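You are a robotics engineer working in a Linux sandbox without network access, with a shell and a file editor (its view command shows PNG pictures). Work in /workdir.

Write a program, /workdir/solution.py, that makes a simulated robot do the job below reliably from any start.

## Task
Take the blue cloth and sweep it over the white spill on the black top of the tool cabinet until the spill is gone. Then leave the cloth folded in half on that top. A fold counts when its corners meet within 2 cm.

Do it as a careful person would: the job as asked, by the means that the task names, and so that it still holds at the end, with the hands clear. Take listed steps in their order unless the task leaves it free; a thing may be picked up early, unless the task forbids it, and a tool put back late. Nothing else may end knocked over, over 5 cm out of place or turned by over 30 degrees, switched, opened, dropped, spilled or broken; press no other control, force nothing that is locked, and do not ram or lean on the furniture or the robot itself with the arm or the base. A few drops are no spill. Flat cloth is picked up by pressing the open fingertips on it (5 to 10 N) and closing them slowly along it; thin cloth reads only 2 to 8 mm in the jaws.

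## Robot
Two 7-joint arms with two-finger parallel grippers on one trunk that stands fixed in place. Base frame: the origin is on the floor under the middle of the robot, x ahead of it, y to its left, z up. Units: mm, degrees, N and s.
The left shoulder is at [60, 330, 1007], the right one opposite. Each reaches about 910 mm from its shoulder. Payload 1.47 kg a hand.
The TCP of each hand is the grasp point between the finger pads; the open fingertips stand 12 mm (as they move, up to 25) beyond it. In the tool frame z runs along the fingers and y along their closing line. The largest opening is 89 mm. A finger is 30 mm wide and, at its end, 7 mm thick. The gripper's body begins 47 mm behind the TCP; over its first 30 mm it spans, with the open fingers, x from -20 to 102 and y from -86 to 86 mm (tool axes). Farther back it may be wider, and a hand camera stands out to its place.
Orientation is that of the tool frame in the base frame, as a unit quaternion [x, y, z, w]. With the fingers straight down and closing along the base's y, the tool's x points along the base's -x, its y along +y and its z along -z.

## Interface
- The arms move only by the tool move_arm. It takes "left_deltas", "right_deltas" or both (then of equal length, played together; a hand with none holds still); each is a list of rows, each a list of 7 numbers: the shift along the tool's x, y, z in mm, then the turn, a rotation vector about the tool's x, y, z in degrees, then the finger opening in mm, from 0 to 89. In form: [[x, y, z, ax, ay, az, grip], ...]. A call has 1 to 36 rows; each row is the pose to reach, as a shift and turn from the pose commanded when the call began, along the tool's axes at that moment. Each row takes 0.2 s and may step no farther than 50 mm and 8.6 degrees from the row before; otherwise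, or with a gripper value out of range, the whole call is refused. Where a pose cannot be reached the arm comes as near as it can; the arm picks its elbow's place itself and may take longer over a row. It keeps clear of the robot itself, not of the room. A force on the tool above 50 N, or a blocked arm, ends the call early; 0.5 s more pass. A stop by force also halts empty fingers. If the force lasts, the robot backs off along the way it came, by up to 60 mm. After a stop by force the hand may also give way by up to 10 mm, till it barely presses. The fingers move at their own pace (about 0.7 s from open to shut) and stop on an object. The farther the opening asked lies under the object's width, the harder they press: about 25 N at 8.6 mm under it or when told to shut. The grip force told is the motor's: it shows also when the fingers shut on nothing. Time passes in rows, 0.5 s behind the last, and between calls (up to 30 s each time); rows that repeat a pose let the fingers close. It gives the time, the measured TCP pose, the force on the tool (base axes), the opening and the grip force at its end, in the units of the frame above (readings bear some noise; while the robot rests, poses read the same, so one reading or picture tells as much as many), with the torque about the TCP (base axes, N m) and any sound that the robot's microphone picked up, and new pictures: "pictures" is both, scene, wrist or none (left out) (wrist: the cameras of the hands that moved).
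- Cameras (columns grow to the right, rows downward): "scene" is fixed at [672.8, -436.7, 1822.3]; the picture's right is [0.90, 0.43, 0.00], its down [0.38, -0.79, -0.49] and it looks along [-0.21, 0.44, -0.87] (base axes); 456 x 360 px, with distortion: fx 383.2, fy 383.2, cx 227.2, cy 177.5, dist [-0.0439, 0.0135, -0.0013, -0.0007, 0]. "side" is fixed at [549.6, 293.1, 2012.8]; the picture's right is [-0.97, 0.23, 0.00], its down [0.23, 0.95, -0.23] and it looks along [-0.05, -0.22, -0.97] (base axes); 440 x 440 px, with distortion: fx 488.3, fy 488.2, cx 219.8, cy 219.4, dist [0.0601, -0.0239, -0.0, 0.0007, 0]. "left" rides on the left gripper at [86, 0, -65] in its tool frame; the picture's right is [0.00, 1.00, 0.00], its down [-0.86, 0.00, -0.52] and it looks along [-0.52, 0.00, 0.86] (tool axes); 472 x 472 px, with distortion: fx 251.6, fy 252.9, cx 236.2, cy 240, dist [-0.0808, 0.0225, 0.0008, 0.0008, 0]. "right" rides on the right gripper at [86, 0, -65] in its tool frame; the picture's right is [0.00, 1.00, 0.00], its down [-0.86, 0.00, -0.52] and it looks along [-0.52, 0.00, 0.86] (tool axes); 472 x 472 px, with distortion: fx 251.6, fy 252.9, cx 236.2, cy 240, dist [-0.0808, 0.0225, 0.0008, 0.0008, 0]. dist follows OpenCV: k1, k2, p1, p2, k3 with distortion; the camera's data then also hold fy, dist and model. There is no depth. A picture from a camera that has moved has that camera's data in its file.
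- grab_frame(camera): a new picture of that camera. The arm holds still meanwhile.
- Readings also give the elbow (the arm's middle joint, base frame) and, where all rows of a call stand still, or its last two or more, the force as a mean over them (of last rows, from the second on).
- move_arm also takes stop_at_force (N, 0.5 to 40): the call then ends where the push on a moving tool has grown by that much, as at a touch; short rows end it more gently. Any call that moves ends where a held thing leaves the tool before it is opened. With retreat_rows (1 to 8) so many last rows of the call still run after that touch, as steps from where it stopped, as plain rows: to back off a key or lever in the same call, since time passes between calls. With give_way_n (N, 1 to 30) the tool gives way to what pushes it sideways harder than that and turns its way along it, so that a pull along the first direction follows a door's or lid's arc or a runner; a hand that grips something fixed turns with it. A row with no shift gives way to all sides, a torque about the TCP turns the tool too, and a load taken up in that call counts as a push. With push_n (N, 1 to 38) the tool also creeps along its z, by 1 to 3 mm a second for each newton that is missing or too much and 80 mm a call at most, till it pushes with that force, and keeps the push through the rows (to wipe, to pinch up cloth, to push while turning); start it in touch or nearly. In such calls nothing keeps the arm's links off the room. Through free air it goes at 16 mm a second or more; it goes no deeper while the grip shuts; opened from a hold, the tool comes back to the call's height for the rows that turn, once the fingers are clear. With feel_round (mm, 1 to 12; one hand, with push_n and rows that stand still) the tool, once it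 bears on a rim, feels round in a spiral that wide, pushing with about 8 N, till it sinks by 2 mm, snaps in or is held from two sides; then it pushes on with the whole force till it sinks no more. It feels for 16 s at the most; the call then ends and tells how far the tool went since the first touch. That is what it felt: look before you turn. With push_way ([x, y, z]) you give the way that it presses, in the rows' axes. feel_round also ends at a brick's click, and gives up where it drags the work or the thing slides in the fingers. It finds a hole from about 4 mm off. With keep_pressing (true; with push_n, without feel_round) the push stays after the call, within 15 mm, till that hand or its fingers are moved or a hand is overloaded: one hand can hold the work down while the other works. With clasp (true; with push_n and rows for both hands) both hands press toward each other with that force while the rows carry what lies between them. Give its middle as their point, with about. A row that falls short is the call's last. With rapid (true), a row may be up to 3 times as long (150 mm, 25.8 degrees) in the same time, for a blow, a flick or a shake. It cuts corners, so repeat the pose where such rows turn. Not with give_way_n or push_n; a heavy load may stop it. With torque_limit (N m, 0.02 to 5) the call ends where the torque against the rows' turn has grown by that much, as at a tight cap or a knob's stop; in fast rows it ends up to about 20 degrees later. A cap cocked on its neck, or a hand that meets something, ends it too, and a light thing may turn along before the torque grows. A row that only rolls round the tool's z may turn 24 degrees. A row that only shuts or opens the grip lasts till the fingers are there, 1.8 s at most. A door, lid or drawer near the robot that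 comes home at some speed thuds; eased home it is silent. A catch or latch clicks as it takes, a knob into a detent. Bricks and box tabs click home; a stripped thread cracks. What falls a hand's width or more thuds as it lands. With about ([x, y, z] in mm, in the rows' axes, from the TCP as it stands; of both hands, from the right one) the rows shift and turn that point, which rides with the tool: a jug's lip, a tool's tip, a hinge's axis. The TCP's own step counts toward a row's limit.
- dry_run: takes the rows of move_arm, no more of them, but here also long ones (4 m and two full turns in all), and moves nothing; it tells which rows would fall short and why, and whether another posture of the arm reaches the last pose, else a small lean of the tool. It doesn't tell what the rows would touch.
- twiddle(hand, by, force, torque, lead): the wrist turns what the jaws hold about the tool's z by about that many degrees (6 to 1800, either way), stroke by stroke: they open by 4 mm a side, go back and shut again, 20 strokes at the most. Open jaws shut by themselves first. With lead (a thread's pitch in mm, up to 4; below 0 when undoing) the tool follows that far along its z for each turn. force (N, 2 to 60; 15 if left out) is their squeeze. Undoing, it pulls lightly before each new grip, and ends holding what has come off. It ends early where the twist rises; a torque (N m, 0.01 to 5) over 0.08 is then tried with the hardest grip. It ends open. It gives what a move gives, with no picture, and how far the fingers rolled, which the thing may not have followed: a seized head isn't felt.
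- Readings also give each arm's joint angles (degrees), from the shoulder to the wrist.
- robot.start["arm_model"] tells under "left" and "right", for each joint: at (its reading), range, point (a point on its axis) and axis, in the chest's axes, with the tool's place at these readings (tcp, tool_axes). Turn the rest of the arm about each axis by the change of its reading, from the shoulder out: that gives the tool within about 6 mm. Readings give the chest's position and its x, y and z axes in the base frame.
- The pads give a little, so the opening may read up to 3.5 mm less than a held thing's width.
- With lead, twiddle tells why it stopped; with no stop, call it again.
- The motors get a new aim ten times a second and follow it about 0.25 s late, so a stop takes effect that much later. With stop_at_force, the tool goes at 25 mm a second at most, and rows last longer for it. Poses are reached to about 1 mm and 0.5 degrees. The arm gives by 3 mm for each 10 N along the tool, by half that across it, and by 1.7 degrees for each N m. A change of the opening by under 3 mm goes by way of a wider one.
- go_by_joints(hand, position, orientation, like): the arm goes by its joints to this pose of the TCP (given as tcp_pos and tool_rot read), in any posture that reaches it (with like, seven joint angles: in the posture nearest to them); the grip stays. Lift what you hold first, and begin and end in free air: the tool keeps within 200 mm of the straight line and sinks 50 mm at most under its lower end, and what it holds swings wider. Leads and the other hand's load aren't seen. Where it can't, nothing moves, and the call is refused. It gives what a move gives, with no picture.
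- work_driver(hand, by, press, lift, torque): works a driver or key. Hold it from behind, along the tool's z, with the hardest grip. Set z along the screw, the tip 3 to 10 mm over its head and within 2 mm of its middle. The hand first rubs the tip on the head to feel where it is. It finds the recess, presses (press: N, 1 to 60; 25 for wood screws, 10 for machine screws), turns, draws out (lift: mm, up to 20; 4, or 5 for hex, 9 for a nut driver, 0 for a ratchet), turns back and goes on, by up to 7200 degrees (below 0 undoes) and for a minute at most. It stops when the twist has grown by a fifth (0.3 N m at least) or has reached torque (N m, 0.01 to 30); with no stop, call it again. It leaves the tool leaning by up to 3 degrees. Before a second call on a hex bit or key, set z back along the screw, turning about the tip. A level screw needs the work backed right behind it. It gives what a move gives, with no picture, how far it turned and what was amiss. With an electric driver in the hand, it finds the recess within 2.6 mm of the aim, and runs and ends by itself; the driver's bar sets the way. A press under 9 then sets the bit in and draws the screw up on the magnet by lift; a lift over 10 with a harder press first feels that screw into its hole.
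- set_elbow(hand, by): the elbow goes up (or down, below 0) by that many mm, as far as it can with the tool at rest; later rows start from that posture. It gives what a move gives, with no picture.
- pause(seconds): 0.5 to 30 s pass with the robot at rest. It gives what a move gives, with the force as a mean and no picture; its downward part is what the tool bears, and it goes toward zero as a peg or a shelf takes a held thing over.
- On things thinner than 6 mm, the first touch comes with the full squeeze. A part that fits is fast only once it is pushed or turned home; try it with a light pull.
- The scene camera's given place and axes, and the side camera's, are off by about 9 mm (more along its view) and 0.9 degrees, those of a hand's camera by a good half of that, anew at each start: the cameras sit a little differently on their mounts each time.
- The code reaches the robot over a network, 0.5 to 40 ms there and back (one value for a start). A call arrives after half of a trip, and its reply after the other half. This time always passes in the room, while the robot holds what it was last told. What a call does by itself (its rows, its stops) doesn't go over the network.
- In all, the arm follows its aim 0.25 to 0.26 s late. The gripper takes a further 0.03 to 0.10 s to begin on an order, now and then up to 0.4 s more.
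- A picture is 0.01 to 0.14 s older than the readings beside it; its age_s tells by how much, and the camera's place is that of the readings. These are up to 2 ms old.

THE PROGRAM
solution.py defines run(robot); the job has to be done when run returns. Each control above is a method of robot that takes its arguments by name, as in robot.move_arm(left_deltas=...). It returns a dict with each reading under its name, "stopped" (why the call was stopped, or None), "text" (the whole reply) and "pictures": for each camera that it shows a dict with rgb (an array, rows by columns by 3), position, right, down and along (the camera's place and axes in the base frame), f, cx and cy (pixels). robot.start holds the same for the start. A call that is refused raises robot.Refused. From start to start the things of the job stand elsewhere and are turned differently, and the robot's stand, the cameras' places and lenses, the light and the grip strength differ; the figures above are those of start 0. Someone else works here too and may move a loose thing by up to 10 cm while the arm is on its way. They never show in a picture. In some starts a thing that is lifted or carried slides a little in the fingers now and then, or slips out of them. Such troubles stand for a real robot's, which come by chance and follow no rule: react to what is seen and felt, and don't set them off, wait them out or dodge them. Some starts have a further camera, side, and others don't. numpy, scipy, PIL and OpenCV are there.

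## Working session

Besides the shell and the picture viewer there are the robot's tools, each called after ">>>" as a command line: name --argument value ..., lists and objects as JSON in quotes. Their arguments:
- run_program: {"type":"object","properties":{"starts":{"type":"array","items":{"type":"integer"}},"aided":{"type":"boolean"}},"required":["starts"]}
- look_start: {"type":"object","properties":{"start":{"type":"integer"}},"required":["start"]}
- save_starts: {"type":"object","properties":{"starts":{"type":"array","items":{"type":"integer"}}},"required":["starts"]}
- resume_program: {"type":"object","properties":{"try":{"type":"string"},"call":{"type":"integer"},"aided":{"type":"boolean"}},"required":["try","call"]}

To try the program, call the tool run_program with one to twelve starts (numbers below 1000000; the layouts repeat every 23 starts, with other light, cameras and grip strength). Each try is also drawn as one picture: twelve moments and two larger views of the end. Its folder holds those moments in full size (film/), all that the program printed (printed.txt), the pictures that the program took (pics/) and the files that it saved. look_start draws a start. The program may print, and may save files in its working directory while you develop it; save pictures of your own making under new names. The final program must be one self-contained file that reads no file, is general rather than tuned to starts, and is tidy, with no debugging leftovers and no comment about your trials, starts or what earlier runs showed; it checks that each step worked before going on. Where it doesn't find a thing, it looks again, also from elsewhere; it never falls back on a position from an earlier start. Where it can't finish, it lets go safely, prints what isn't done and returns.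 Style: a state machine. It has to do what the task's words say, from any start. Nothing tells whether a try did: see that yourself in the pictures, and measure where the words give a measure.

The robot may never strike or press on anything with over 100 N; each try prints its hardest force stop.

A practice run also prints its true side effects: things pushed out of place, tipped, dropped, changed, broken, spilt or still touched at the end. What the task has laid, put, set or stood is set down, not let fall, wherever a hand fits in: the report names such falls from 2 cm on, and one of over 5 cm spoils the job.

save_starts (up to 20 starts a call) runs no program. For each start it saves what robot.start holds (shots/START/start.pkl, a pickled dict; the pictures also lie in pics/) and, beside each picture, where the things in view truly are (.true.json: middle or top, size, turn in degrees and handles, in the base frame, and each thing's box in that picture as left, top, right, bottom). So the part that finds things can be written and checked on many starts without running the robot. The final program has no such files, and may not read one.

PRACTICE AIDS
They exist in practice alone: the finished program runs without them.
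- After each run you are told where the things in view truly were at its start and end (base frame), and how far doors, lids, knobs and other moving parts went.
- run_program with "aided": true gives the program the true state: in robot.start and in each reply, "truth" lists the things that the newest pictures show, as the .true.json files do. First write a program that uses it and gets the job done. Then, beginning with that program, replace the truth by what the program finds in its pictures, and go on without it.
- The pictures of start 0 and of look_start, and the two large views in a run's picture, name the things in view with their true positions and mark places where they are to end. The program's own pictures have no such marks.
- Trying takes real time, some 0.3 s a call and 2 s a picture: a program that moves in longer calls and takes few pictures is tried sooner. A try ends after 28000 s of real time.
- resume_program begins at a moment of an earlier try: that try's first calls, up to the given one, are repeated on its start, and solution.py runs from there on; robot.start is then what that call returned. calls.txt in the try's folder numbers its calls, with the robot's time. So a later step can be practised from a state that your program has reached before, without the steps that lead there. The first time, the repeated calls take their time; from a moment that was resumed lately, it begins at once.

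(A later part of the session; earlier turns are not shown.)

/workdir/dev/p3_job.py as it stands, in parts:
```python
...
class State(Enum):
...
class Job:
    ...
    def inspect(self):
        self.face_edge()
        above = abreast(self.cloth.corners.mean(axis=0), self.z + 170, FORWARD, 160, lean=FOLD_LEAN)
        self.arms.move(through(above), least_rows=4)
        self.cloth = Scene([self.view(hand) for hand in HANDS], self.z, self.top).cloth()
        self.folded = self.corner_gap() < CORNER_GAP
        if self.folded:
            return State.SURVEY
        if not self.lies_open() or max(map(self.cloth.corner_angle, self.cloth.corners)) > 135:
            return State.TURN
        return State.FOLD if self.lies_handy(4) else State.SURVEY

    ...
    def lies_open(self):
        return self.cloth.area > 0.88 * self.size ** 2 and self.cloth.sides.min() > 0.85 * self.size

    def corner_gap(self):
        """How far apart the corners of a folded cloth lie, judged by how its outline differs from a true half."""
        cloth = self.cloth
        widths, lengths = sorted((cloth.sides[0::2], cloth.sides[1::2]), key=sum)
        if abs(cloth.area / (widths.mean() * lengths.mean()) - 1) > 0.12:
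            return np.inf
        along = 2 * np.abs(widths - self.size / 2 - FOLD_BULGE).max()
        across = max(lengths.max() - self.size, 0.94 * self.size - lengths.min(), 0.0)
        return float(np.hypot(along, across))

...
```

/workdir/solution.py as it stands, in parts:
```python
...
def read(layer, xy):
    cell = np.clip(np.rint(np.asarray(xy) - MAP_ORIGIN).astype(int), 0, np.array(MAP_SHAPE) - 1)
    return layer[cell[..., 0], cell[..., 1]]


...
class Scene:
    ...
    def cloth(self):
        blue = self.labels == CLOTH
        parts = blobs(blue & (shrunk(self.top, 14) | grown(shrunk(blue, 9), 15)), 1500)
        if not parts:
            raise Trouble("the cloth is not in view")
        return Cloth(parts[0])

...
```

```bash
cd /workdir && cat dev/p9_dev.py dev/e4.py dev/k.py dev/build.sh dev/ls.py dev/sv.py; ls runs | tail -20; ls runs/013_start21
```

```text
import pickle as _pk, time as _time
_log=open('log.txt','w')
def _w(*a): _log.write(' '.join(str(x) for x in a)+'\n'); _log.flush()
def print(*a): _w('PRINT',*a)
class _Proxy:
    def __init__(s,r): s._r=r; s.start=r.start; s.Refused=r.Refused; s.n=0; s.shots=[]; s.last=r.start; s.job=None; s.tc=None
    def __getattr__(s,name):
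        def f(**kw):
            r=getattr(s._r,name)(**kw); s.n+=1
            t=[t for t in r.get('truth',[]) if 'cloth' in t['name']]
            if t: s.tc=t[0]
            if name=='grab_frame':
                s.shots.append(dict(n=s.n,cam=kw['camera'],pic=r['pictures'][kw['camera']],truth=s.tc,reading={k:v for k,v in s.last.items() if k not in('pictures','truth')},mounts=dict(s.job.mounts),z=s.job.z)); _w(f'  [{s.n}] pic',kw['camera'])
            else:
                s.last=r
                _w(f'  [{s.n}] t={r["time_s"]}',*[f"{h[0]}={np.round(r[h+'_tcp_pos']).astype(int).tolist()} Fz={r[h+'_force'][2]} w={r[h+'_gripper_width']}" for h in HANDS if h+'_deltas' in kw or kw.get('hand')==h],*([name,r[kw['hand']+'_joint angles']] if 'hand' in kw else []),(r['stopped'] or '')[:110],'REACH' if 'out of reach' in r['text'] else '',*([np.array(t[0]['own_corners']).astype(int).tolist(),t[0]['top_z'],t[0]['lies_open']] if t else []))
                if 'out of reach' in r['text']: _w('   TEXT',[x for x in r['text'].split('\n') if 'reach' in x or 'joint' in x or 'elbow' in x])
            return r
        return f
def _wrap(name):
    g=getattr(Job,name)
    def f(self,*a,**k):
        _w('>',name); r=g(self,*a,**k)
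        c=self.cloth
        if name in('find','survey','inspect','turn'): _w('  z',round(self.z,1),'top',places(self.top).min(0),places(self.top).max(0),'corners',c.corners.astype(int).tolist(),'sides',c.sides.round(),'area',c.area,'ang',round(c.angle,1),[round(c.corner_angle(q)) for q in c.corners],'spill',self.spill.sum(),'room',self.size and round(float(self.room.for_fold(c.corners.mean(0),c.angle,self.size))),'size',self.size and round(self.size,1))
        if name=='gauge': _w('  z',round(self.z,1),{h:np.r_[np.degrees(m[:3]),m[3:]].round(1).tolist() for h,m in self.mounts.items()})
        if not isinstance(r,State): _w('  ->',r)
        return r
    setattr(Job,name,f)
for _n in [s.name.lower() for s in State if s is not State.END]+[n for n in ('sight_corners','let_go','corner_gap') if hasattr(Job,n)]: _wrap(_n)
def run(robot):
    p=_Proxy(robot); p.job=Job(p); t0=_time.process_time()
    try: p.job.run()
    finally:
        _pk.dump(dict(shots=p.shots,top=p.job.top,size=p.job.size),open('shots.pkl','wb')); _w('cpu',_time.process_time()-t0)
# injected slips: (state, which carry call, fraction of the rows, hands)
_run0=run
def run(robot):
    k=KEYS[tuple(robot.start['left_tcp_pos'])]
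    plan=PLANS[k]; _w('PARAM',plan)
    carry0=Job.carry; count=[0]
    def carry(self,paths,**o):
        count[0]+=1
        for n,frac,hands in plan:
            if n==count[0]:
                rows=self.arms.rows(paths,16,1); m=max(1,int(frac*len(next(iter(rows.values())))))
                self.arms.move({h:r[:m] for h,r in rows.items()},step=20,**{a:b for a,b in o.items() if a=='push_n'})
                hs=[h for h in paths if h[0] in hands]
                self.arms.attempt({h:[changed(self.arms.pose(h),grip=30)] for h in hs},least_rows=3)
                if 'push_n' in o: self.arms.attempt({h:[changed(self.arms.pose(h),rise=20)] for h in hs},least_rows=3)
                self.arms.attempt({h:[changed(self.arms.pose(h),grip=0)] for h in hs},least_rows=3)
                raise Trouble('injected slip')
        carry0(self,paths,**o)
    Job.carry=carry
    _run0(robot)
KEYS= {(376.0, 109.1, 1148.9): 0, (351.1, 173.3, 1174.1): 1, (366.6, 137.6, 1241.9): 2, (356.5, 161.9, 1209.7): 3, (374.4, 114.4, 1244.5): 4, (344.8, 185.3, 1188.0): 5}
class _K(dict):
    def __missing__(s,k): return s[min(s,key=lambda q:np.linalg.norm(np.subtract(q,k)))]
KEYS=_K(KEYS)
PLANS=[[(2,.9,'r')],[(2,1,'lr')],[(2,.9,'l')],[(2,.8,'lr')],[(3,.6,'r')],[(2,.65,'r')]]
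#!/bin/bash
cd /workdir; cat dev/p1_vision.py dev/p2_arms.py dev/p3_job.py "$@" > solution.py; python3 -c "import ast;ast.parse(open('solution.py').read())"; date
# ls.py prefix : digest of logs
import sys,glob,re,numpy as np,ast
for f in sorted(glob.glob(f'runs/{sys.argv[1]}_*/log.txt'),key=lambda f:int(re.findall(r'start(\d+)',f)[0])):
    L=open(f).read().splitlines()
    st=''.join(l[2:5]+' ' for l in L if l.startswith('> ') and l[2:] not in('sight_corners','corner_gap'))
    print(f.split('/')[1],[l for l in L if l.startswith('PARAM')],st[:200])
    o=[l[:170] for l in L if (l.startswith('PRINT') and 'Done' not in l) or ('stopped' in l and 'as much as was asked' not in l) or 'REACH' in l]
    for l in o[:5]: print('    ',l)
    if len(o)>5: print('     ...',len(o),o[-1])
    c=[re.findall(r'\[\[.*\]\]',l) for l in L if l.startswith('  [') and '[[' in l]
    t=[re.findall(r't=([\d.]+)',l) for l in L if 't=' in l][-1]
    ins=[L[i+k] for i,l in enumerate(L) if l=='> inspect' for k in range(1,10) if i+k<len(L) and L[i+k].startswith('  z')][-1:]
    s=re.findall(r'sides.*spill',ins[0])[0] if ins else ''
    s+=' est '+str([L[i+1][5:9] for i,l in enumerate(L) if l=='> corner_gap'][-1:])
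    if c:
        C=np.array(ast.literal_eval(c[-1][0])); P=min([((0,3),(1,2)),((0,1),(2,3))],key=lambda P:sum(np.linalg.norm(C[a]-C[b]) for a,b in P))
        print('    gaps',[(C[a]-C[b]).tolist() for a,b in P],[round(float(np.linalg.norm(C[a]-C[b])),1) for a,b in P],t,s,L[-2][:12])
    else: print('    ',t,s,L[-2][:12])
# sv.py run out cols scale [L] n... : montage of the program's shots (L: with labels beside)
import sys,pickle,cv2,numpy as np
exec(open('dev/p1_vision.py').read())
COL=np.array([[60,0,60],[30,30,30],[220,160,60],[255,255,255],[0,140,255]],np.uint8)
def load(run): return pickle.load(open(f'runs/{run}/shots.pkl','rb'))
def mk(s): return View(s['pic'],s['reading'][s['cam']+'_gripper_width'],s['mounts'].get(s['cam'],np.zeros(6)))
if __name__=='__main__':
    run,out,cols,sc=sys.argv[1],sys.argv[2],int(sys.argv[3]),float(sys.argv[4]); a=sys.argv[5:]
    L='L' in a; ns=[int(x) for x in a if x.lstrip('-').isdigit()]
    d=load(run); ims=[]
    sel=[s for s in d['shots'] if not ns or s['n'] in ns]+[d['shots'][k] for k in ns if k<0]
    for s in sel:
        v=mk(s); im=np.ascontiguousarray(np.asarray(s['pic']['rgb'],np.uint8)[:,:,::-1])
        im=cv2.resize(im,None,fx=sc,fy=sc,interpolation=cv2.INTER_CUBIC if sc>1 else cv2.INTER_AREA)
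        if s['truth'] and 'T' in a:
            for p in v.pixels(np.array(s['truth']['own_corners'])): cv2.circle(im,tuple(np.rint((p+.5)*sc-.5).astype(int).tolist()),2,(0,0,255),-1)
        cv2.putText(im,f"{s['n']} {s['cam']}",(3,14),0,0.5,(0,255,255),1); ims.append(im)
        if L: ims.append(cv2.resize(COL[v.labels],im.shape[1::-1],interpolation=cv2.INTER_NEAREST))
    while len(ims)%cols: ims.append(ims[0]*0)
    cv2.imwrite(out,np.vstack([np.hstack(ims[k:k+cols]) for k in range(0,len(ims),cols)]))
011_start1
011_start10
011_start11
011_start12
011_start2
011_start3
011_start5
011_start7
012_start14
012_start15
012_start16
012_start18
012_start19
012_start20
013_start16
013_start19
013_start21
013_start22
013_start23
013_start24
calls.txt
film
film.png
log.txt
pics
printed.txt
shots.pkl
solution.py
```

```bash
cd /workdir && python3 dev/ls.py 013
```

```text
013_start16 ["PARAM [(2, 0.9, 'r')]"] fin gau sur tak wip sur ins fol let sur tur spr sur ins fol ins sur 
     PRINT FOLD: injected slip
    gaps [[-5, 1, -6], [-4, -1, -4]] [7.9, 5.7] ['239.8'] sides [214. 109. 205. 109.] area 23988 ang 2.9 [112, 94, 113, 98] spill est ['5.64'] PRINT Done: 
013_start19 ["PARAM [(2, 1, 'lr')]"] fin gau sur tak wip sur ins fol let sur ins sur 
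     PRINT FOLD: injected slip
    gaps [[-14, -2, 10], [-16, -2, 11]] [17.3, 19.5] ['159.5'] sides [208. 109. 210. 109.] area 24257 ang 2.7 [112, 101, 101, 98] spill est ['4.75'] PRINT Done: 
013_start21 ["PARAM [(2, 0.9, 'l')]"] fin gau sur tak wip sur ins fol let sur tur tur tur tur spr sur pla sur ins fol ins sur 
     PRINT FOLD: injected slip
    gaps [[-40, -2, -14], [-8, 6, 5]] [42.4, 11.2] ['332.0'] sides [210. 100. 192. 104.] area 22002 ang 2.5 [89, 118, 99, 128] spill est ['19.0'] PRINT Done: 
013_start22 ["PARAM [(2, 0.8, 'lr')]"] fin gau sur tak wip sur ins fol let sur tur spr sur ins fol ins sur 
     PRINT FOLD: injected slip
    gaps [[-5, -1, -5], [-5, -2, -3]] [7.1, 6.2] ['238.7'] sides [213. 108. 202. 109.] area 23835 ang 2.1 [103, 104, 118, 110] spill est ['4.28'] PRINT Done: 
013_start23 ["PARAM [(3, 0.6, 'r')]"] fin gau sur tak wip sur ins fol let sur tur spr sur ins fol ins sur 
     PRINT FOLD: injected slip
    gaps [[-3, 0, -7], [-8, -1, -3]] [7.6, 8.6] ['251.7'] sides [212. 107. 203. 109.] area 23518 ang 1.4 [95, 92, 115, 104] spill est ['3.89'] PRINT Done: 
013_start24 ["PARAM [(2, 0.65, 'r')]"] fin gau sur tak wip sur ins fol let sur ins fol ins sur 
     PRINT FOLD: injected slip
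    gaps [[-1, 1, 11], [3, 4, 12]] [11.1, 13.0] ['188.9'] sides [210. 109. 200. 107.] area 22737 ang 3.2 [104, 109, 121, 92] spill est ['2.79'] PRINT Done: 
```

```bash
cd /workdir && awk '/injected/{f=1} f' runs/013_start21/log.txt | grep -v '^  \[.*t=' | cut -c1-260; awk '/injected/{f=1} f' runs/013_start21/log.txt | grep -B1 'pic' | grep 't=' | sed 's/.*\[\[/[[/' | uniq | cut -c1-200
```

```text
PRINT FOLD: injected slip
> let_go
  -> None
> survey
  [67] pic left
  [68] pic right
> corner_gap
  -> 197.86909769169768
  z 959.6 top [ 433. -208.] [860. 445.] corners [[531, 45], [452, -146], [660, -160], [663, 50]] sides [207. 208. 210. 132.] area 37687 ang -6.3 [115, 118, 112, 113] spill 0 room 10 size 211.1
> turn
  [71] pic right
  [79] pic left
  [80] pic right
  z 959.6 top [ 433. -208.] [860. 445.] corners [[501, 105], [444, -95], [657, -103], [646, 97]] sides [208. 213. 200. 145.] area 38779 ang -4.5 [101, 104, 114, 139] spill 0 room -1 size 211.1
> turn
  [83] pic right
  [91] pic left
  [92] pic right
  z 959.6 top [ 433. -208.] [860. 445.] corners [[490, 124], [444, 0], [615, -118], [666, 83]] sides [132. 208. 207. 181.] area 34142 ang -20.4 [64, 104, 115, 119] spill 0 room -33 size 211.1
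> turn
  [95] pic left
  [103] pic left
  [104] pic right
  z 959.6 top [ 433. -208.] [860. 445.] corners [[477, 113], [450, -16], [639, -106], [654, 100]] sides [132. 209. 207. 177.] area 33794 ang -11.2 [70, 105, 120, 115] spill 0 room -20 size 211.1
> turn
  z 959.6 top [ 433. -208.] [860. 445.] corners [[477, 113], [450, -16], [639, -106], [654, 100]] sides [132. 209. 207. 177.] area 33794 ang -11.2 [70, 105, 120, 115] spill 0 room -20 size 211.1
> spread
> sight_corners
  [110] pic left
  [111] pic right
  -> {'left': array([650.66666667,  99.66666667]), 'right': array([ 634.66666667, -107.66666667])}
> survey
  [125] pic left
  [126] pic right
  z 959.6 top [ 433. -208.] [860. 445.] corners [[447, 126], [449, -84], [645, -81], [656, 119]] sides [210. 196. 200. 209.] area 43963 ang -0.9 [115, 110, 116, 112] spill 0 room -8 size 211.1
> place
  [129] pic left
> survey
  [137] pic left
  [138] pic right
  z 959.6 top [ 433. -208.] [860. 445.] corners [[462, 114], [473, -97], [654, -83], [670, 114]] sides [211. 182. 198. 208.] area 41945 ang 0.7 [116, 110, 115, 117] spill 0 room 8 size 211.1
> inspect
  [143] pic left
  [144] pic right
> corner_gap
  -> 197.0776069413163
  z 959.6 top [ 433. -208.] [860. 445.] corners [[461, 114], [470, -94], [651, -77], [669, 113]] sides [208. 182. 191. 208.] area 40575 ang 0.5 [106, 112, 111, 103] spill 0 room 6 size 211.1
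> fold
> sight_corners
  [147] pic left
  [148] pic right
  -> {'left': array([461.2, 112.6]), 'right': array([471.33333333, -95.        ])}
> sight_corners
  [154] pic left
  [155] pic right
  -> {'left': array([655.5 , 117.25]), 'right': array([640.16666667, -81.16666667])}
> sight_corners
  [157] pic left
  [158] pic right
  -> {'left': array([551.66666667, 123.16666667]), 'right': array([562.28571429, -81.        ])}
> inspect
  [162] pic left
  [163] pic right
> corner_gap
  -> 19.091491341990213
  z 959.6 top [ 433. -208.] [860. 445.] corners [[553, 124], [567, -86], [667, -76], [657, 116]] sides [210. 100. 192. 104.] area 22002 ang 2.5 [89, 118, 99, 128] spill 0 room -22 size 211.1
> survey
  [168] pic left
  [169] pic right
  z 959.6 top [ 433. -208.] [860. 445.] corners [[553, 126], [568, -88], [674, -81], [658, 125]] sides [215. 106. 207. 105.] area 24446 ang 3.4 [111, 112, 95, 122] spill 0 room -22 size 211.1
PRINT Done: the spill is gone and the cloth lies folded in half.
cpu 10.674072754
[[532, 45, 963], [450, -145, 963], [658, -156, 963], [658, 51, 964]] 987.0 0.83
[[502, 105, 963], [443, -94, 963], [652, -103, 963], [640, 100, 963]] 990.0 0.86
[[443, 3, 963], [611, -117, 963], [664, 84, 963], [487, 122, 964]] 987.0 0.77
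[[449, -14, 963], [634, -107, 963], [651, 100, 963], [475, 112, 964]] 987.0 0.76
[[624, -82, 963], [448, -82, 966], [447, 126, 969], [653, 120, 963]] 985.0 0.96
[[622, -82, 963], [471, -94, 967], [462, 114, 969], [668, 115, 963]] 978.0 0.93
[[617, -82, 963], [657, -80, 977], [649, 124, 968], [657, 118, 963]] 984.0 0.49
```

```bash
cd /workdir && python3 dev/sv.py 013_start21 /tmp/a.png 4 0.9 T 68 80 92 104 111 126 144 155 && cat dev/mp.py
```

```text
# mp.py run out n1,n2 n3,n4 ... : maps
import sys; sys.path.insert(0,'dev')
from sv import *
def draw(sc,cl=None,truth=None,extra=True):
    im=COL[sc.labels]
    if extra:
        sp=sc.spill(); th,tall=sc.things(sp); im[th]=(0,200,0); im[tall]=(0,0,255); im[sp]=(0,255,255)
    if cl is not None:
        for c in cl.corners: cv2.circle(im,tuple((c-MAP_ORIGIN)[::-1].astype(int).tolist()),5,(0,0,255),1)
    if truth:
        for c in np.array(truth['own_corners'])[:,:2]: cv2.circle(im,tuple((c-MAP_ORIGIN)[::-1].round().astype(int).tolist()),2,(255,0,255),-1)
    return np.ascontiguousarray(im[260:800,470:1280][::-1,::-1])
if __name__=='__main__':
    d=load(sys.argv[1]); ims=[]
    for g in sys.argv[3:]:
        ss=[s for s in d['shots'] if str(s['n']) in g.split(',')]
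        sc=Scene([mk(s) for s in ss],ss[0]['z'],d['top'])
        try: cl=sc.cloth()
        except Trouble: cl=None
        im=draw(sc,cl,ss[0]['truth']); cv2.putText(im,g,(3,14),0,0.5,(0,255,255),1); ims.append(im)
    if len(ims)%2: ims.append(ims[0]*0)
    cv2.imwrite(sys.argv[2],np.vstack([np.hstack(ims[k:k+2]) for k in range(0,len(ims),2)]))
```

View /tmp/a.png

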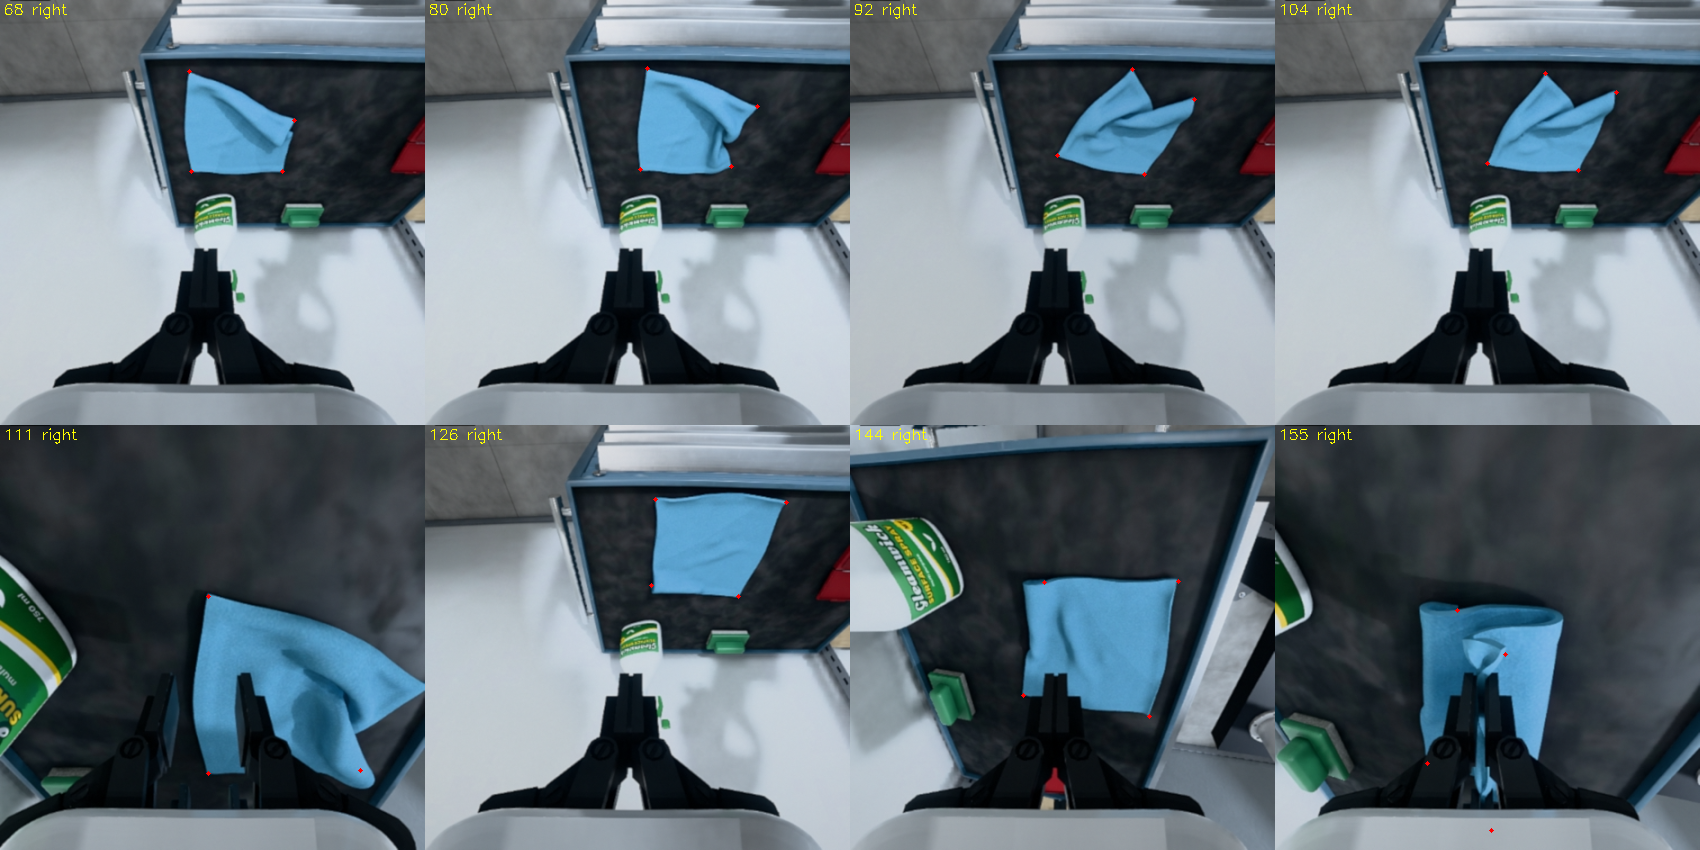

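```bash
cd /workdir && for f in runs/01[0-3]_*/log.txt; do echo -n "$(echo $f | cut -d/ -f2): "; awk '/^> inspect/{f=1} f&&/^  z/{print; f=0}' $f | sed 's/.*sides/sides/; s/spill.*size/size/; s/area [0-9]* ang [-0-9.]*//' | tr '\n' '|'; echo; done
```

```text
010_start1: 
010_start10: 
010_start2: 
010_start3: 
010_start4: sides [211. 208. 210. 197.]  [96, 100, 111, 101] size 208.6|sides [213. 109. 202. 109.]  [92, 102, 107, 108] size 208.6|
010_start5: 
010_start7: 
010_start9: sides [209. 210. 208. 200.]  [102, 106, 106, 103] size 212.2|sides [211. 115. 204. 111.]  [100, 97, 101, 98] size 212.2|
011_start1: sides [207. 207. 206. 199.]  [95, 102, 107, 107] size 208.2|sides [211. 113. 196. 108.]  [98, 111, 111, 110] size 208.2|
011_start10: sides [211. 210. 208. 197.]  [92, 100, 110, 95] size 206.4|sides [213. 109. 204. 103.]  [102, 109, 116, 98] size 206.4|
011_start11: sides [210. 208. 211. 197.]  [97, 95, 106, 102] size 209.3|sides [211. 109. 202. 108.]  [99, 110, 107, 111] size 209.3|
011_start12: sides [208. 209. 206. 201.]  [97, 96, 107, 95] size 207.3|sides [213. 109. 201. 108.]  [97, 104, 114, 99] size 207.3|
011_start2: sides [210. 209. 211. 203.]  [97, 99, 100, 104] size 209.1|sides [215. 110. 204. 108.]  [97, 106, 109, 103] size 209.1|
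011_start3: sides [209. 209. 208. 198.]  [100, 98, 104, 108] size 211.4|sides [207. 110. 202. 108.]  [101, 114, 109, 113] size 211.4|
011_start5: sides [207. 209. 210. 198.]  [100, 96, 111, 98] size 208.8|sides [210. 111. 202. 111.]  [101, 108, 102, 107] size 208.8|
011_start7: sides [211. 208. 209. 203.]  [94, 101, 108, 106] size 210.9|sides [209. 112. 200. 110.]  [97, 110, 95, 113] size 210.9|
012_start14: sides [211. 208. 210. 191.]  [103, 97, 111, 101] size 208.3|sides [211. 108. 204. 105.]  [104, 103, 110, 115] size 208.3|
012_start15: sides [208. 207. 207. 195.]  [100, 102, 112, 100] size 209.2|sides [204. 209. 207. 209.]  [102, 102, 117, 111] size 209.2|sides [204. 207. 206. 209.]  [97, 107, 109, 100] size 209.2|sides [210. 108. 193. 106.]  [93, 111, 114, 121] size 209.2|
012_start16: sides [209. 208. 209. 199.]  [102, 102, 101, 102] size 210.1|
012_start18: sides [210. 207. 206. 200.]  [98, 98, 107, 104] size 208.1|sides [208. 206. 208. 204.]  [97, 104, 108, 106] size 208.1|sides [211. 109. 198. 107.]  [94, 105, 115, 114] size 208.1|
012_start19: 
012_start20: sides [209. 209. 209. 202.]  [103, 96, 107, 95] size 209.5|sides [209. 109. 201. 109.]  [96, 120, 107, 105] size 209.5|
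013_start16: sides [210. 208. 211. 199.]  [103, 101, 108, 94] size 208.7|sides [208. 212. 208. 208.]  [99, 107, 96, 93] size 208.7|sides [214. 109. 205. 109.]  [112, 94, 113, 98] size 208.7|
013_start19: sides [210. 205. 209. 197.]  [97, 100, 109, 99] size 207.1|sides [208. 109. 210. 109.]  [112, 101, 101, 98] size 207.1|
013_start21: sides [209. 209. 208. 202.]  [95, 105, 104, 95] size 211.1|sides [208. 182. 191. 208.]  [106, 112, 111, 103] size 211.1|sides [210. 100. 192. 104.]  [89, 118, 99, 128] size 211.1|
013_start22: sides [210. 208. 207. 199.]  [99, 102, 111, 107] size 209.0|sides [207. 210. 206. 209.]  [103, 118, 106, 98] size 209.0|sides [213. 108. 202. 109.]  [103, 104, 118, 110] size 209.0|
013_start23: sides [209. 208. 209. 197.]  [97, 106, 106, 102] size 209.7|sides [208. 210. 206. 208.]  [101, 115, 98, 98] size 209.7|sides [212. 107. 203. 109.]  [95, 92, 115, 104] size 209.7|
013_start24: sides [209. 209. 210. 199.]  [105, 92, 102, 94] size 208.5|sides [207. 208. 209. 207.]  [102, 94, 107, 102] size 208.5|sides [210. 109. 200. 107.]  [104, 109, 121, 92] size 208.5|
```

```bash
cd /workdir && python3 - <<'E'
p='dev/p3_job.py'; s=open(p).read()
s=s.replace("""        if not self.lies_open() or max(map(self.cloth.corner_angle, self.cloth.corners)) > 135:
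            return State.TURN
""","""        if not self.lies_open() or self.corner_tucked():
            return State.TURN
""")
s=s.replace('''    def corner_gap(self):
''','''    def corner_tucked(self):
        return self.cloth.sides.mean() < 0.958 * self.size or max(map(self.cloth.corner_angle, self.cloth.corners)) > 135

    def corner_gap(self):
''')
open(p,'w').write(s)
E
bash dev/build.sh; awk 'length>120' solution.py; python3 -m pyflakes solution.py 2>&1 | head
```

```text
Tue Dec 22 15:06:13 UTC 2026
        return self.cloth.sides.mean() < 0.958 * self.size or max(map(self.cloth.corner_angle, self.cloth.corners)) > 135
python3.13: No module named pyflakes
```

```bash
cd /workdir && python3 - <<'E'
p='dev/p3_job.py'; s=open(p).read()
s=s.replace('''        return self.cloth.sides.mean() < 0.958 * self.size or max(map(self.cloth.corner_angle, self.cloth.corners)) > 135
''','''        cloth = self.cloth
        return cloth.sides.mean() < 0.955 * self.size or max(map(cloth.corner_angle, cloth.corners)) > 135
''')
open(p,'w').write(s)
E
bash dev/build.sh; awk 'length>120' solution.py; tail -5 solution.py
```

```text
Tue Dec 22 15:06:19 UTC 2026
            print(f"Letting go: {trouble}")


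def run(robot):
    Job(robot).run()
```

>>> run_program --starts '[101,202,303,404,505,606,707,808,909,1010]'

```text
start 101: the program ran to its end; ended at 124 s after 70 calls; force stops 0; side effects: none; picture: runs/014_start101/film.png
truly, at the start (base frame, mm): blue wiping cloth middle [542.0, -67.0, 963.0], its own corners [[437.0, 42.0, 963.0], [432.0, -165.0, 963.0], [641.0, -172.0, 963.0], [646.0, 35.0, 964.0]], 100% lying open; tool cabinet top top [600.0, 120.0, 960.0], turned -90.0 degrees; red ink pad middle [484.0, 350.0, 967.0], turned -90.0 degrees; ink pad lid middle [557.0, 350.0, 974.0], turned to 170.0 degrees (shut 0.0, open 170.0); top tool cabinet drawer middle [501.0, 120.0, 872.0], slid to 0.0 (shut 0.0, open 375.0); spray bottle trigger middle [707.0, -66.0, 1185.0], turned to -0.0 degrees (shut 0.0, open 20.0); felt cleaning block middle [680.0, 248.0, 986.0], turned -90.0 degrees; spray bottle middle [720.0, -100.0, 1095.0], turned -70.0 degrees
truly, at the end (base frame, mm): blue wiping cloth middle [568.0, -44.0, 966.0], its own corners [[609.0, 63.0, 974.0], [626.0, -142.0, 976.0], [623.0, -143.0, 963.0], [609.0, 64.0, 964.0]], 53% lying open; tool cabinet top top [600.0, 120.0, 960.0], turned -90.0 degrees; spray bottle trigger middle [707.0, -66.0, 1185.0], turned to -0.0 degrees (shut 0.0, open 20.0); red ink pad middle [484.0, 350.0, 967.0], turned -90.0 degrees; spray bottle middle [720.0, -100.0, 1095.0], turned -70.0 degrees; ink pad lid middle [557.0, 350.0, 974.0], turned to 170.0 degrees (shut 0.0, open 170.0); felt cleaning block middle [680.0, 248.0, 986.0], turned -90.0 degrees
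truly, parts that move: ink pad lid turns from 0 (shut) to 170 (open) degrees: 170 at the start, 170 to 170 on the way, 170 at the end; top tool cabinet drawer slides from 0 (shut) to 375 (open) mm: 0 at the start, 0 to 0 on the way, 0 at the end; spray bottle trigger turns from 0 (shut) to 20 (open) degrees: -0 at the start, -0 to -0 on the way, -0 at the end; second tool cabinet drawer slides from 0 (shut) to 375 (open) mm: 0 at the start, 0 to 0 on the way, 0 at the end; third tool cabinet drawer slides from 0 (shut) to 375 (open) mm: 0 at the start, 0 to 0 on the way, 0 at the end
Done: the spill is gone and the cloth lies folded in half.

start 202: the program ran to its end; ended at 142 s after 82 calls; force stops 0; side effects: none; picture: runs/014_start202/film.png
truly, at the start (base frame, mm): blue wiping cloth middle [542.0, -67.0, 963.0], its own corners [[437.0, 42.0, 963.0], [432.0, -165.0, 963.0], [641.0, -172.0, 963.0], [646.0, 35.0, 964.0]], 100% lying open; tool cabinet top top [600.0, 120.0, 960.0], turned -90.0 degrees; top tool cabinet drawer middle [501.0, 120.0, 872.0], slid to 0.0 (shut 0.0, open 375.0); red ink pad middle [484.0, 350.0, 967.0], turned -90.0 degrees; spray bottle trigger middle [707.0, -66.0, 1185.0], turned to -0.0 degrees (shut 0.0, open 20.0); ink pad lid middle [557.0, 350.0, 974.0], turned to 170.0 degrees (shut 0.0, open 170.0); felt cleaning block middle [680.0, 199.0, 986.0], turned -90.0 degrees; spray bottle middle [720.0, -100.0, 1095.0], turned -70.0 degrees; second tool cabinet drawer middle [501.0, 120.0, 779.0], slid to 0.0 (shut 0.0, open 375.0)
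truly, at the end (base frame, mm): blue wiping cloth middle [561.0, -14.0, 967.0], its own corners [[608.0, 93.0, 976.0], [612.0, -113.0, 975.0], [609.0, -115.0, 963.0], [606.0, 92.0, 964.0]], 51% lying open; tool cabinet top top [600.0, 120.0, 960.0], turned -90.0 degrees; spray bottle trigger middle [707.0, -66.0, 1185.0], turned to -0.0 degrees (shut 0.0, open 20.0); red ink pad middle [484.0, 350.0, 967.0], turned -90.0 degrees; spray bottle middle [720.0, -100.0, 1095.0], turned -70.0 degrees; ink pad lid middle [557.0, 350.0, 974.0], turned to 170.0 degrees (shut 0.0, open 170.0); felt cleaning block middle [680.0, 199.0, 986.0], turned -90.0 degrees
truly, parts that move: top tool cabinet drawer slides from 0 (shut) to 375 (open) mm: 0 at the start, 0 to 0 on the way, 0 at the end; spray bottle trigger turns from 0 (shut) to 20 (open) degrees: -0 at the start, -0 to -0 on the way, -0 at the end; ink pad lid turns from 0 (shut) to 170 (open) degrees: 170 at the start, 170 to 170 on the way, 170 at the end; second tool cabinet drawer slides from 0 (shut) to 375 (open) mm: 0 at the start, 0 to 0 on the way, 0 at the end; third tool cabinet drawer slides from 0 (shut) to 375 (open) mm: 0 at the start, 0 to 0 on the way, 0 at the end; fourth tool cabinet drawer slides from 0 (shut) to 375 (open) mm: 0 at the start, 0 to 0 on the way, 0 at the end
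Done: the spill is gone and the cloth lies folded in half.

start 303: the program ran to its end; ended at 122 s after 70 calls; force stops 0; side effects: none; picture: runs/014_start303/film.png
truly, at the start (base frame, mm): blue wiping cloth middle [542.0, -67.0, 963.0], its own corners [[437.0, 42.0, 963.0], [432.0, -165.0, 963.0], [641.0, -172.0, 963.0], [646.0, 35.0, 964.0]], 100% lying open; tool cabinet top top [600.0, 120.0, 960.0], turned -90.0 degrees; red ink pad middle [484.0, 350.0, 967.0], turned -90.0 degrees; top tool cabinet drawer middle [501.0, 120.0, 872.0], slid to 0.0 (shut 0.0, open 375.0); ink pad lid middle [557.0, 350.0, 974.0], turned to 170.0 degrees (shut 0.0, open 170.0); spray bottle trigger middle [707.0, -66.0, 1185.0], turned to -0.0 degrees (shut 0.0, open 20.0); spray bottle middle [720.0, -100.0, 1095.0], turned -70.0 degrees; felt cleaning block middle [680.0, 258.0, 986.0], turned -90.0 degrees; second tool cabinet drawer middle [501.0, 120.0, 779.0], slid to 0.0 (shut 0.0, open 375.0)
truly, at the end (base frame, mm): blue wiping cloth middle [568.0, -64.0, 966.0], its own corners [[613.0, 43.0, 973.0], [621.0, -164.0, 975.0], [620.0, -164.0, 963.0], [614.0, 43.0, 964.0]], 51% lying open; tool cabinet top top [600.0, 120.0, 960.0], turned -90.0 degrees; spray bottle trigger middle [707.0, -66.0, 1185.0], turned to -0.0 degrees (shut 0.0, open 20.0); red ink pad middle [484.0, 350.0, 967.0], turned -90.0 degrees; spray bottle middle [720.0, -100.0, 1095.0], turned -70.0 degrees; ink pad lid middle [557.0, 350.0, 974.0], turned to 170.0 degrees (shut 0.0, open 170.0); felt cleaning block middle [680.0, 258.0, 986.0], turned -90.0 degrees
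truly, parts that move: top tool cabinet drawer slides from 0 (shut) to 375 (open) mm: 0 at the start, 0 to 0 on the way, 0 at the end; ink pad lid turns from 0 (shut) to 170 (open) degrees: 170 at the start, 170 to 170 on the way, 170 at the end; spray bottle trigger turns from 0 (shut) to 20 (open) degrees: -0 at the start, -0 to -0 on the way, -0 at the end; second tool cabinet drawer slides from 0 (shut) to 375 (open) mm: 0 at the start, 0 to 0 on the way, 0 at the end; third tool cabinet drawer slides from 0 (shut) to 375 (open) mm: 0 at the start, 0 to 0 on the way, 0 at the end; fourth tool cabinet drawer slides from 0 (shut) to 375 (open) mm: 0 at the start, 0 to 0 on the way, 0 at the end
Done: the spill is gone and the cloth lies folded in half.

start 404: the program ran to its end; ended at 128 s after 70 calls; force stops 0; side effects: none; picture: runs/014_start404/film.png
truly, at the start (base frame, mm): blue wiping cloth middle [592.0, -67.0, 963.0], its own corners [[487.0, 42.0, 963.0], [482.0, -166.0, 963.0], [691.0, -172.0, 963.0], [696.0, 35.0, 964.0]], 100% lying open; tool cabinet top top [650.0, 120.0, 960.0], turned -90.0 degrees; red ink pad middle [534.0, 350.0, 967.0], turned -90.0 degrees; spray bottle trigger middle [757.0, -66.0, 1185.0], turned to -0.0 degrees (shut 0.0, open 20.0); top tool cabinet drawer middle [551.0, 120.0, 872.0], slid to 0.0 (shut 0.0, open 375.0); ink pad lid middle [607.0, 350.0, 974.0], turned to 170.0 degrees (shut 0.0, open 170.0); spray bottle middle [770.0, -100.0, 1095.0], turned -70.0 degrees
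truly, at the end (base frame, mm): blue wiping cloth middle [616.0, -64.0, 966.0], its own corners [[661.0, 43.0, 974.0], [669.0, -163.0, 975.0], [667.0, -166.0, 963.0], [664.0, 41.0, 964.0]], 53% lying open; tool cabinet top top [650.0, 120.0, 960.0], turned -90.0 degrees; spray bottle trigger middle [757.0, -66.0, 1185.0], turned to -0.0 degrees (shut 0.0, open 20.0); red ink pad middle [534.0, 350.0, 967.0], turned -90.0 degrees; ink pad lid middle [607.0, 350.0, 974.0], turned to 170.0 degrees (shut 0.0, open 170.0); spray bottle middle [770.0, -100.0, 1095.0], turned -70.0 degrees
truly, parts that move: spray bottle trigger turns from 0 (shut) to 20 (open) degrees: -0 at the start, -0 to -0 on the way, -0 at the end; top tool cabinet drawer slides from 0 (shut) to 375 (open) mm: 0 at the start, 0 to 0 on the way, 0 at the end; ink pad lid turns from 0 (shut) to 170 (open) degrees: 170 at the start, 170 to 170 on the way, 170 at the end; second tool cabinet drawer slides from 0 (shut) to 375 (open) mm: 0 at the start, 0 to 0 on the way, 0 at the end
Done: the spill is gone and the cloth lies folded in half.

start 505: the program ran to its end; ended at 123 s after 70 calls; force stops 0; side effects: none; picture: runs/014_start505/film.png
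truly, at the start (base frame, mm): blue wiping cloth middle [542.0, -67.0, 963.0], its own corners [[437.0, 42.0, 963.0], [432.0, -165.0, 963.0], [641.0, -172.0, 963.0], [646.0, 35.0, 964.0]], 100% lying open; tool cabinet top top [600.0, 120.0, 960.0], turned -90.0 degrees; red ink pad middle [484.0, 350.0, 967.0], turned -90.0 degrees; top tool cabinet drawer middle [501.0, 120.0, 872.0], slid to 0.0 (shut 0.0, open 375.0); ink pad lid middle [557.0, 350.0, 974.0], turned to 170.0 degrees (shut 0.0, open 170.0); spray bottle trigger middle [707.0, -66.0, 1185.0], turned to -0.0 degrees (shut 0.0, open 20.0); felt cleaning block middle [723.0, 140.0, 986.0], turned -90.0 degrees; second tool cabinet drawer middle [501.0, 120.0, 779.0], slid to 0.0 (shut 0.0, open 375.0); spray bottle middle [720.0, -100.0, 1095.0], turned -70.0 degrees
truly, at the end (base frame, mm): blue wiping cloth middle [562.0, -15.0, 966.0], its own corners [[607.0, 92.0, 973.0], [617.0, -114.0, 975.0], [615.0, -114.0, 963.0], [607.0, 93.0, 964.0]], 52% lying open; tool cabinet top top [600.0, 120.0, 960.0], turned -90.0 degrees; spray bottle trigger middle [707.0, -66.0, 1185.0], turned to -0.0 degrees (shut 0.0, open 20.0); red ink pad middle [484.0, 350.0, 967.0], turned -90.0 degrees; spray bottle middle [720.0, -100.0, 1095.0], turned -70.0 degrees; ink pad lid middle [557.0, 350.0, 974.0], turned to 170.0 degrees (shut 0.0, open 170.0)
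truly, parts that move: top tool cabinet drawer slides from 0 (shut) to 375 (open) mm: 0 at the start, 0 to 0 on the way, 0 at the end; ink pad lid turns from 0 (shut) to 170 (open) degrees: 170 at the start, 170 to 170 on the way, 170 at the end; spray bottle trigger turns from 0 (shut) to 20 (open) degrees: -0 at the start, -0 to -0 on the way, -0 at the end; second tool cabinet drawer slides from 0 (shut) to 375 (open) mm: 0 at the start, 0 to 0 on the way, 0 at the end
Done: the spill is gone and the cloth lies folded in half.

start 606: the program ran to its end; ended at 126 s after 70 calls; force stops 0; side effects: none; picture: runs/014_start606/film.png
truly, at the start (base frame, mm): blue wiping cloth middle [592.0, -67.0, 963.0], its own corners [[487.0, 42.0, 963.0], [482.0, -166.0, 963.0], [691.0, -172.0, 963.0], [696.0, 35.0, 964.0]], 100% lying open; tool cabinet top top [650.0, 120.0, 960.0], turned -90.0 degrees; red ink pad middle [534.0, 350.0, 967.0], turned -90.0 degrees; top tool cabinet drawer middle [551.0, 120.0, 872.0], slid to 0.0 (shut 0.0, open 375.0); ink pad lid middle [607.0, 350.0, 974.0], turned to 170.0 degrees (shut 0.0, open 170.0); spray bottle trigger middle [757.0, -66.0, 1185.0], turned to -0.0 degrees (shut 0.0, open 20.0); felt cleaning block middle [730.0, 227.0, 986.0], turned -90.0 degrees; spray bottle middle [770.0, -100.0, 1095.0], turned -70.0 degrees; second tool cabinet drawer middle [551.0, 120.0, 779.0], slid to 0.0 (shut 0.0, open 375.0)
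truly, at the end (base frame, mm): blue wiping cloth middle [619.0, -42.0, 966.0], its own corners [[660.0, 65.0, 974.0], [678.0, -139.0, 975.0], [676.0, -140.0, 963.0], [660.0, 67.0, 964.0]], 52% lying open; tool cabinet top top [650.0, 120.0, 960.0], turned -90.0 degrees; spray bottle trigger middle [757.0, -66.0, 1185.0], turned to -0.0 degrees (shut 0.0, open 20.0); red ink pad middle [534.0, 350.0, 967.0], turned -90.0 degrees; ink pad lid middle [607.0, 350.0, 974.0], turned to 170.0 degrees (shut 0.0, open 170.0); spray bottle middle [770.0, -100.0, 1095.0], turned -70.0 degrees
truly, parts that move: top tool cabinet drawer slides from 0 (shut) to 375 (open) mm: 0 at the start, 0 to 0 on the way, 0 at the end; ink pad lid turns from 0 (shut) to 170 (open) degrees: 170 at the start, 170 to 170 on the way, 170 at the end; spray bottle trigger turns from 0 (shut) to 20 (open) degrees: -0 at the start, -0 to -0 on the way, -0 at the end; second tool cabinet drawer slides from 0 (shut) to 375 (open) mm: 0 at the start, 0 to 0 on the way, 0 at the end; third tool cabinet drawer slides from 0 (shut) to 375 (open) mm: 0 at the start, 0 to 0 on the way, 0 at the end; fourth tool cabinet drawer slides from 0 (shut) to 375 (open) mm: 0 at the start, 0 to 0 on the way, 0 at the end
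Done: the spill is gone and the cloth lies folded in half.

start 707: the program ran to its end; ended at 127 s after 70 calls; force stops 0; side effects: none; picture: runs/014_start707/film.png
truly, at the start (base frame, mm): blue wiping cloth middle [592.0, -17.0, 963.0], its own corners [[487.0, 92.0, 963.0], [482.0, -115.0, 963.0], [691.0, -122.0, 963.0], [696.0, 85.0, 964.0]], 100% lying open; tool cabinet top top [650.0, 170.0, 960.0], turned -90.0 degrees; spray bottle trigger middle [757.0, -16.0, 1185.0], turned to -0.0 degrees (shut 0.0, open 20.0); red ink pad middle [534.0, 400.0, 967.0], turned -90.0 degrees; top tool cabinet drawer middle [551.0, 170.0, 872.0], slid to 0.0 (shut 0.0, open 375.0); spray bottle middle [770.0, -50.0, 1095.0], turned -70.0 degrees; ink pad lid middle [607.0, 400.0, 974.0], turned to 170.0 degrees (shut 0.0, open 170.0)
truly, at the end (base frame, mm): blue wiping cloth middle [621.0, -14.0, 966.0], its own corners [[661.0, 95.0, 975.0], [679.0, -110.0, 975.0], [677.0, -111.0, 963.0], [661.0, 95.0, 964.0]], 53% lying open; tool cabinet top top [650.0, 170.0, 960.0], turned -90.0 degrees; spray bottle trigger middle [757.0, -16.0, 1185.0], turned to -0.0 degrees (shut 0.0, open 20.0); red ink pad middle [534.0, 400.0, 967.0], turned -90.0 degrees; spray bottle middle [770.0, -50.0, 1095.0], turned -70.0 degrees; ink pad lid middle [607.0, 400.0, 974.0], turned to 170.0 degrees (shut 0.0, open 170.0)
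truly, parts that move: spray bottle trigger turns from 0 (shut) to 20 (open) degrees: -0 at the start, -0 to -0 on the way, -0 at the end; top tool cabinet drawer slides from 0 (shut) to 375 (open) mm: 0 at the start, 0 to 0 on the way, 0 at the end; ink pad lid turns from 0 (shut) to 170 (open) degrees: 170 at the start, 170 to 170 on the way, 170 at the end; second tool cabinet drawer slides from 0 (shut) to 375 (open) mm: 0 at the start, 0 to 0 on the way, 0 at the end; third tool cabinet drawer slides from 0 (shut) to 375 (open) mm: 0 at the start, 0 to 0 on the way, 0 at the end; fourth tool cabinet drawer slides from 0 (shut) to 375 (open) mm: 0 at the start, 0 to 0 on the way, 0 at the end
Done: the spill is gone and the cloth lies folded in half.

start 808: the program ran to its end; ended at 133 s after 70 calls; force stops 0; side effects: none; picture: runs/014_start808/film.png
truly, at the start (base frame, mm): blue wiping cloth middle [592.0, -17.0, 963.0], its own corners [[487.0, 92.0, 963.0], [482.0, -115.0, 963.0], [691.0, -122.0, 963.0], [696.0, 85.0, 964.0]], 100% lying open; tool cabinet top top [650.0, 170.0, 960.0], turned -90.0 degrees; top tool cabinet drawer middle [551.0, 170.0, 872.0], slid to 0.0 (shut 0.0, open 375.0); red ink pad middle [534.0, 400.0, 967.0], turned -90.0 degrees; spray bottle trigger middle [757.0, -16.0, 1185.0], turned to -0.0 degrees (shut 0.0, open 20.0); ink pad lid middle [607.0, 400.0, 974.0], turned to 170.0 degrees (shut 0.0, open 170.0); felt cleaning block middle [730.0, 250.0, 986.0], turned -90.0 degrees; spray bottle middle [770.0, -50.0, 1095.0], turned -70.0 degrees; second tool cabinet drawer middle [551.0, 170.0, 779.0], slid to 0.0 (shut 0.0, open 375.0)
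truly, at the end (base frame, mm): blue wiping cloth middle [609.0, -2.0, 966.0], its own corners [[658.0, 102.0, 974.0], [660.0, -103.0, 975.0], [658.0, -104.0, 963.0], [658.0, 104.0, 964.0]], 53% lying open; tool cabinet top top [650.0, 170.0, 960.0], turned -90.0 degrees; spray bottle trigger middle [757.0, -16.0, 1185.0], turned to -0.0 degrees (shut 0.0, open 20.0); red ink pad middle [534.0, 400.0, 967.0], turned -90.0 degrees; spray bottle middle [770.0, -50.0, 1095.0], turned -70.0 degrees; ink pad lid middle [607.0, 400.0, 974.0], turned to 170.0 degrees (shut 0.0, open 170.0)
truly, parts that move: top tool cabinet drawer slides from 0 (shut) to 375 (open) mm: 0 at the start, 0 to 0 on the way, 0 at the end; spray bottle trigger turns from 0 (shut) to 20 (open) degrees: -0 at the start, -0 to -0 on the way, -0 at the end; ink pad lid turns from 0 (shut) to 170 (open) degrees: 170 at the start, 170 to 170 on the way, 170 at the end; second tool cabinet drawer slides from 0 (shut) to 375 (open) mm: 0 at the start, 0 to 0 on the way, 0 at the end; third tool cabinet drawer slides from 0 (shut) to 375 (open) mm: 0 at the start, 0 to 0 on the way, 0 at the end; fourth tool cabinet drawer slides from 0 (shut) to 375 (open) mm: 0 at the start, 0 to 0 on the way, 0 at the end
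Done: the spill is gone and the cloth lies folded in half.

start 909: the program ran to its end; ended at 124 s after 70 calls; force stops 0; side effects: none; picture: runs/014_start909/film.png
truly, at the start (base frame, mm): blue wiping cloth middle [542.0, -67.0, 963.0], its own corners [[437.0, 42.0, 963.0], [432.0, -165.0, 963.0], [641.0, -172.0, 963.0], [646.0, 35.0, 964.0]], 100% lying open; tool cabinet top top [600.0, 120.0, 960.0], turned -90.0 degrees; red ink pad middle [484.0, 350.0, 967.0], turned -90.0 degrees; ink pad lid middle [557.0, 350.0, 974.0], turned to 170.0 degrees (shut 0.0, open 170.0); spray bottle trigger middle [707.0, -66.0, 1185.0], turned to -0.0 degrees (shut 0.0, open 20.0); top tool cabinet drawer middle [501.0, 120.0, 872.0], slid to 0.0 (shut 0.0, open 375.0); felt cleaning block middle [680.0, 223.0, 986.0], turned -90.0 degrees; spray bottle middle [720.0, -100.0, 1095.0], turned -70.0 degrees
truly, at the end (base frame, mm): blue wiping cloth middle [556.0, -15.0, 966.0], its own corners [[605.0, 89.0, 974.0], [606.0, -117.0, 976.0], [604.0, -118.0, 963.0], [606.0, 89.0, 964.0]], 53% lying open; tool cabinet top top [600.0, 120.0, 960.0], turned -90.0 degrees; spray bottle trigger middle [707.0, -66.0, 1185.0], turned to -0.0 degrees (shut 0.0, open 20.0); red ink pad middle [484.0, 350.0, 967.0], turned -90.0 degrees; spray bottle middle [720.0, -100.0, 1095.0], turned -70.0 degrees; ink pad lid middle [557.0, 350.0, 974.0], turned to 170.0 degrees (shut 0.0, open 170.0); felt cleaning block middle [680.0, 223.0, 986.0], turned -90.0 degrees
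truly, parts that move: ink pad lid turns from 0 (shut) to 170 (open) degrees: 170 at the start, 170 to 170 on the way, 170 at the end; spray bottle trigger turns from 0 (shut) to 20 (open) degrees: -0 at the start, -0 to -0 on the way, -0 at the end; top tool cabinet drawer slides from 0 (shut) to 375 (open) mm: 0 at the start, 0 to 0 on the way, 0 at the end
Done: the spill is gone and the cloth lies folded in half.

start 1010: the program ran to its end; ended at 150 s after 71 calls; force stops 0; side effects: none; picture: runs/014_start1010/film.png
truly, at the start (base frame, mm): blue wiping cloth middle [592.0, -67.0, 963.0], its own corners [[487.0, 42.0, 963.0], [482.0, -166.0, 963.0], [691.0, -172.0, 963.0], [696.0, 35.0, 964.0]], 100% lying open; tool cabinet top top [650.0, 120.0, 960.0], turned -90.0 degrees; red ink pad middle [534.0, 350.0, 967.0], turned -90.0 degrees; top tool cabinet drawer middle [551.0, 120.0, 872.0], slid to 0.0 (shut 0.0, open 375.0); ink pad lid middle [607.0, 350.0, 974.0], turned to 170.0 degrees (shut 0.0, open 170.0); spray bottle trigger middle [757.0, -66.0, 1185.0], turned to -0.0 degrees (shut 0.0, open 20.0)
truly, at the end (base frame, mm): blue wiping cloth middle [609.0, -21.0, 966.0], its own corners [[662.0, 81.0, 973.0], [655.0, -124.0, 975.0], [652.0, -125.0, 963.0], [662.0, 82.0, 964.0]], 52% lying open; tool cabinet top top [650.0, 120.0, 960.0], turned -90.0 degrees; spray bottle trigger middle [757.0, -66.0, 1185.0], turned to -0.0 degrees (shut 0.0, open 20.0); red ink pad middle [534.0, 350.0, 967.0], turned -90.0 degrees; ink pad lid middle [607.0, 350.0, 974.0], turned to 170.0 degrees (shut 0.0, open 170.0); spray bottle middle [770.0, -100.0, 1095.0], turned -70.0 degrees
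truly, parts that move: top tool cabinet drawer slides from 0 (shut) to 375 (open) mm: 0 at the start, 0 to 0 on the way, 0 at the end; ink pad lid turns from 0 (shut) to 170 (open) degrees: 170 at the start, 170 to 170 on the way, 170 at the end; spray bottle trigger turns from 0 (shut) to 20 (open) degrees: -0 at the start, -0 to -0 on the way, -0 at the end; second tool cabinet drawer slides from 0 (shut) to 375 (open) mm: 0 at the start, 0 to 0 on the way, 0 at the end; third tool cabinet drawer slides from 0 (shut) to 375 (open) mm: 0 at the start, 0 to 0 on the way, 0 at the end
Done: the spill is gone and the cloth lies folded in half.
```

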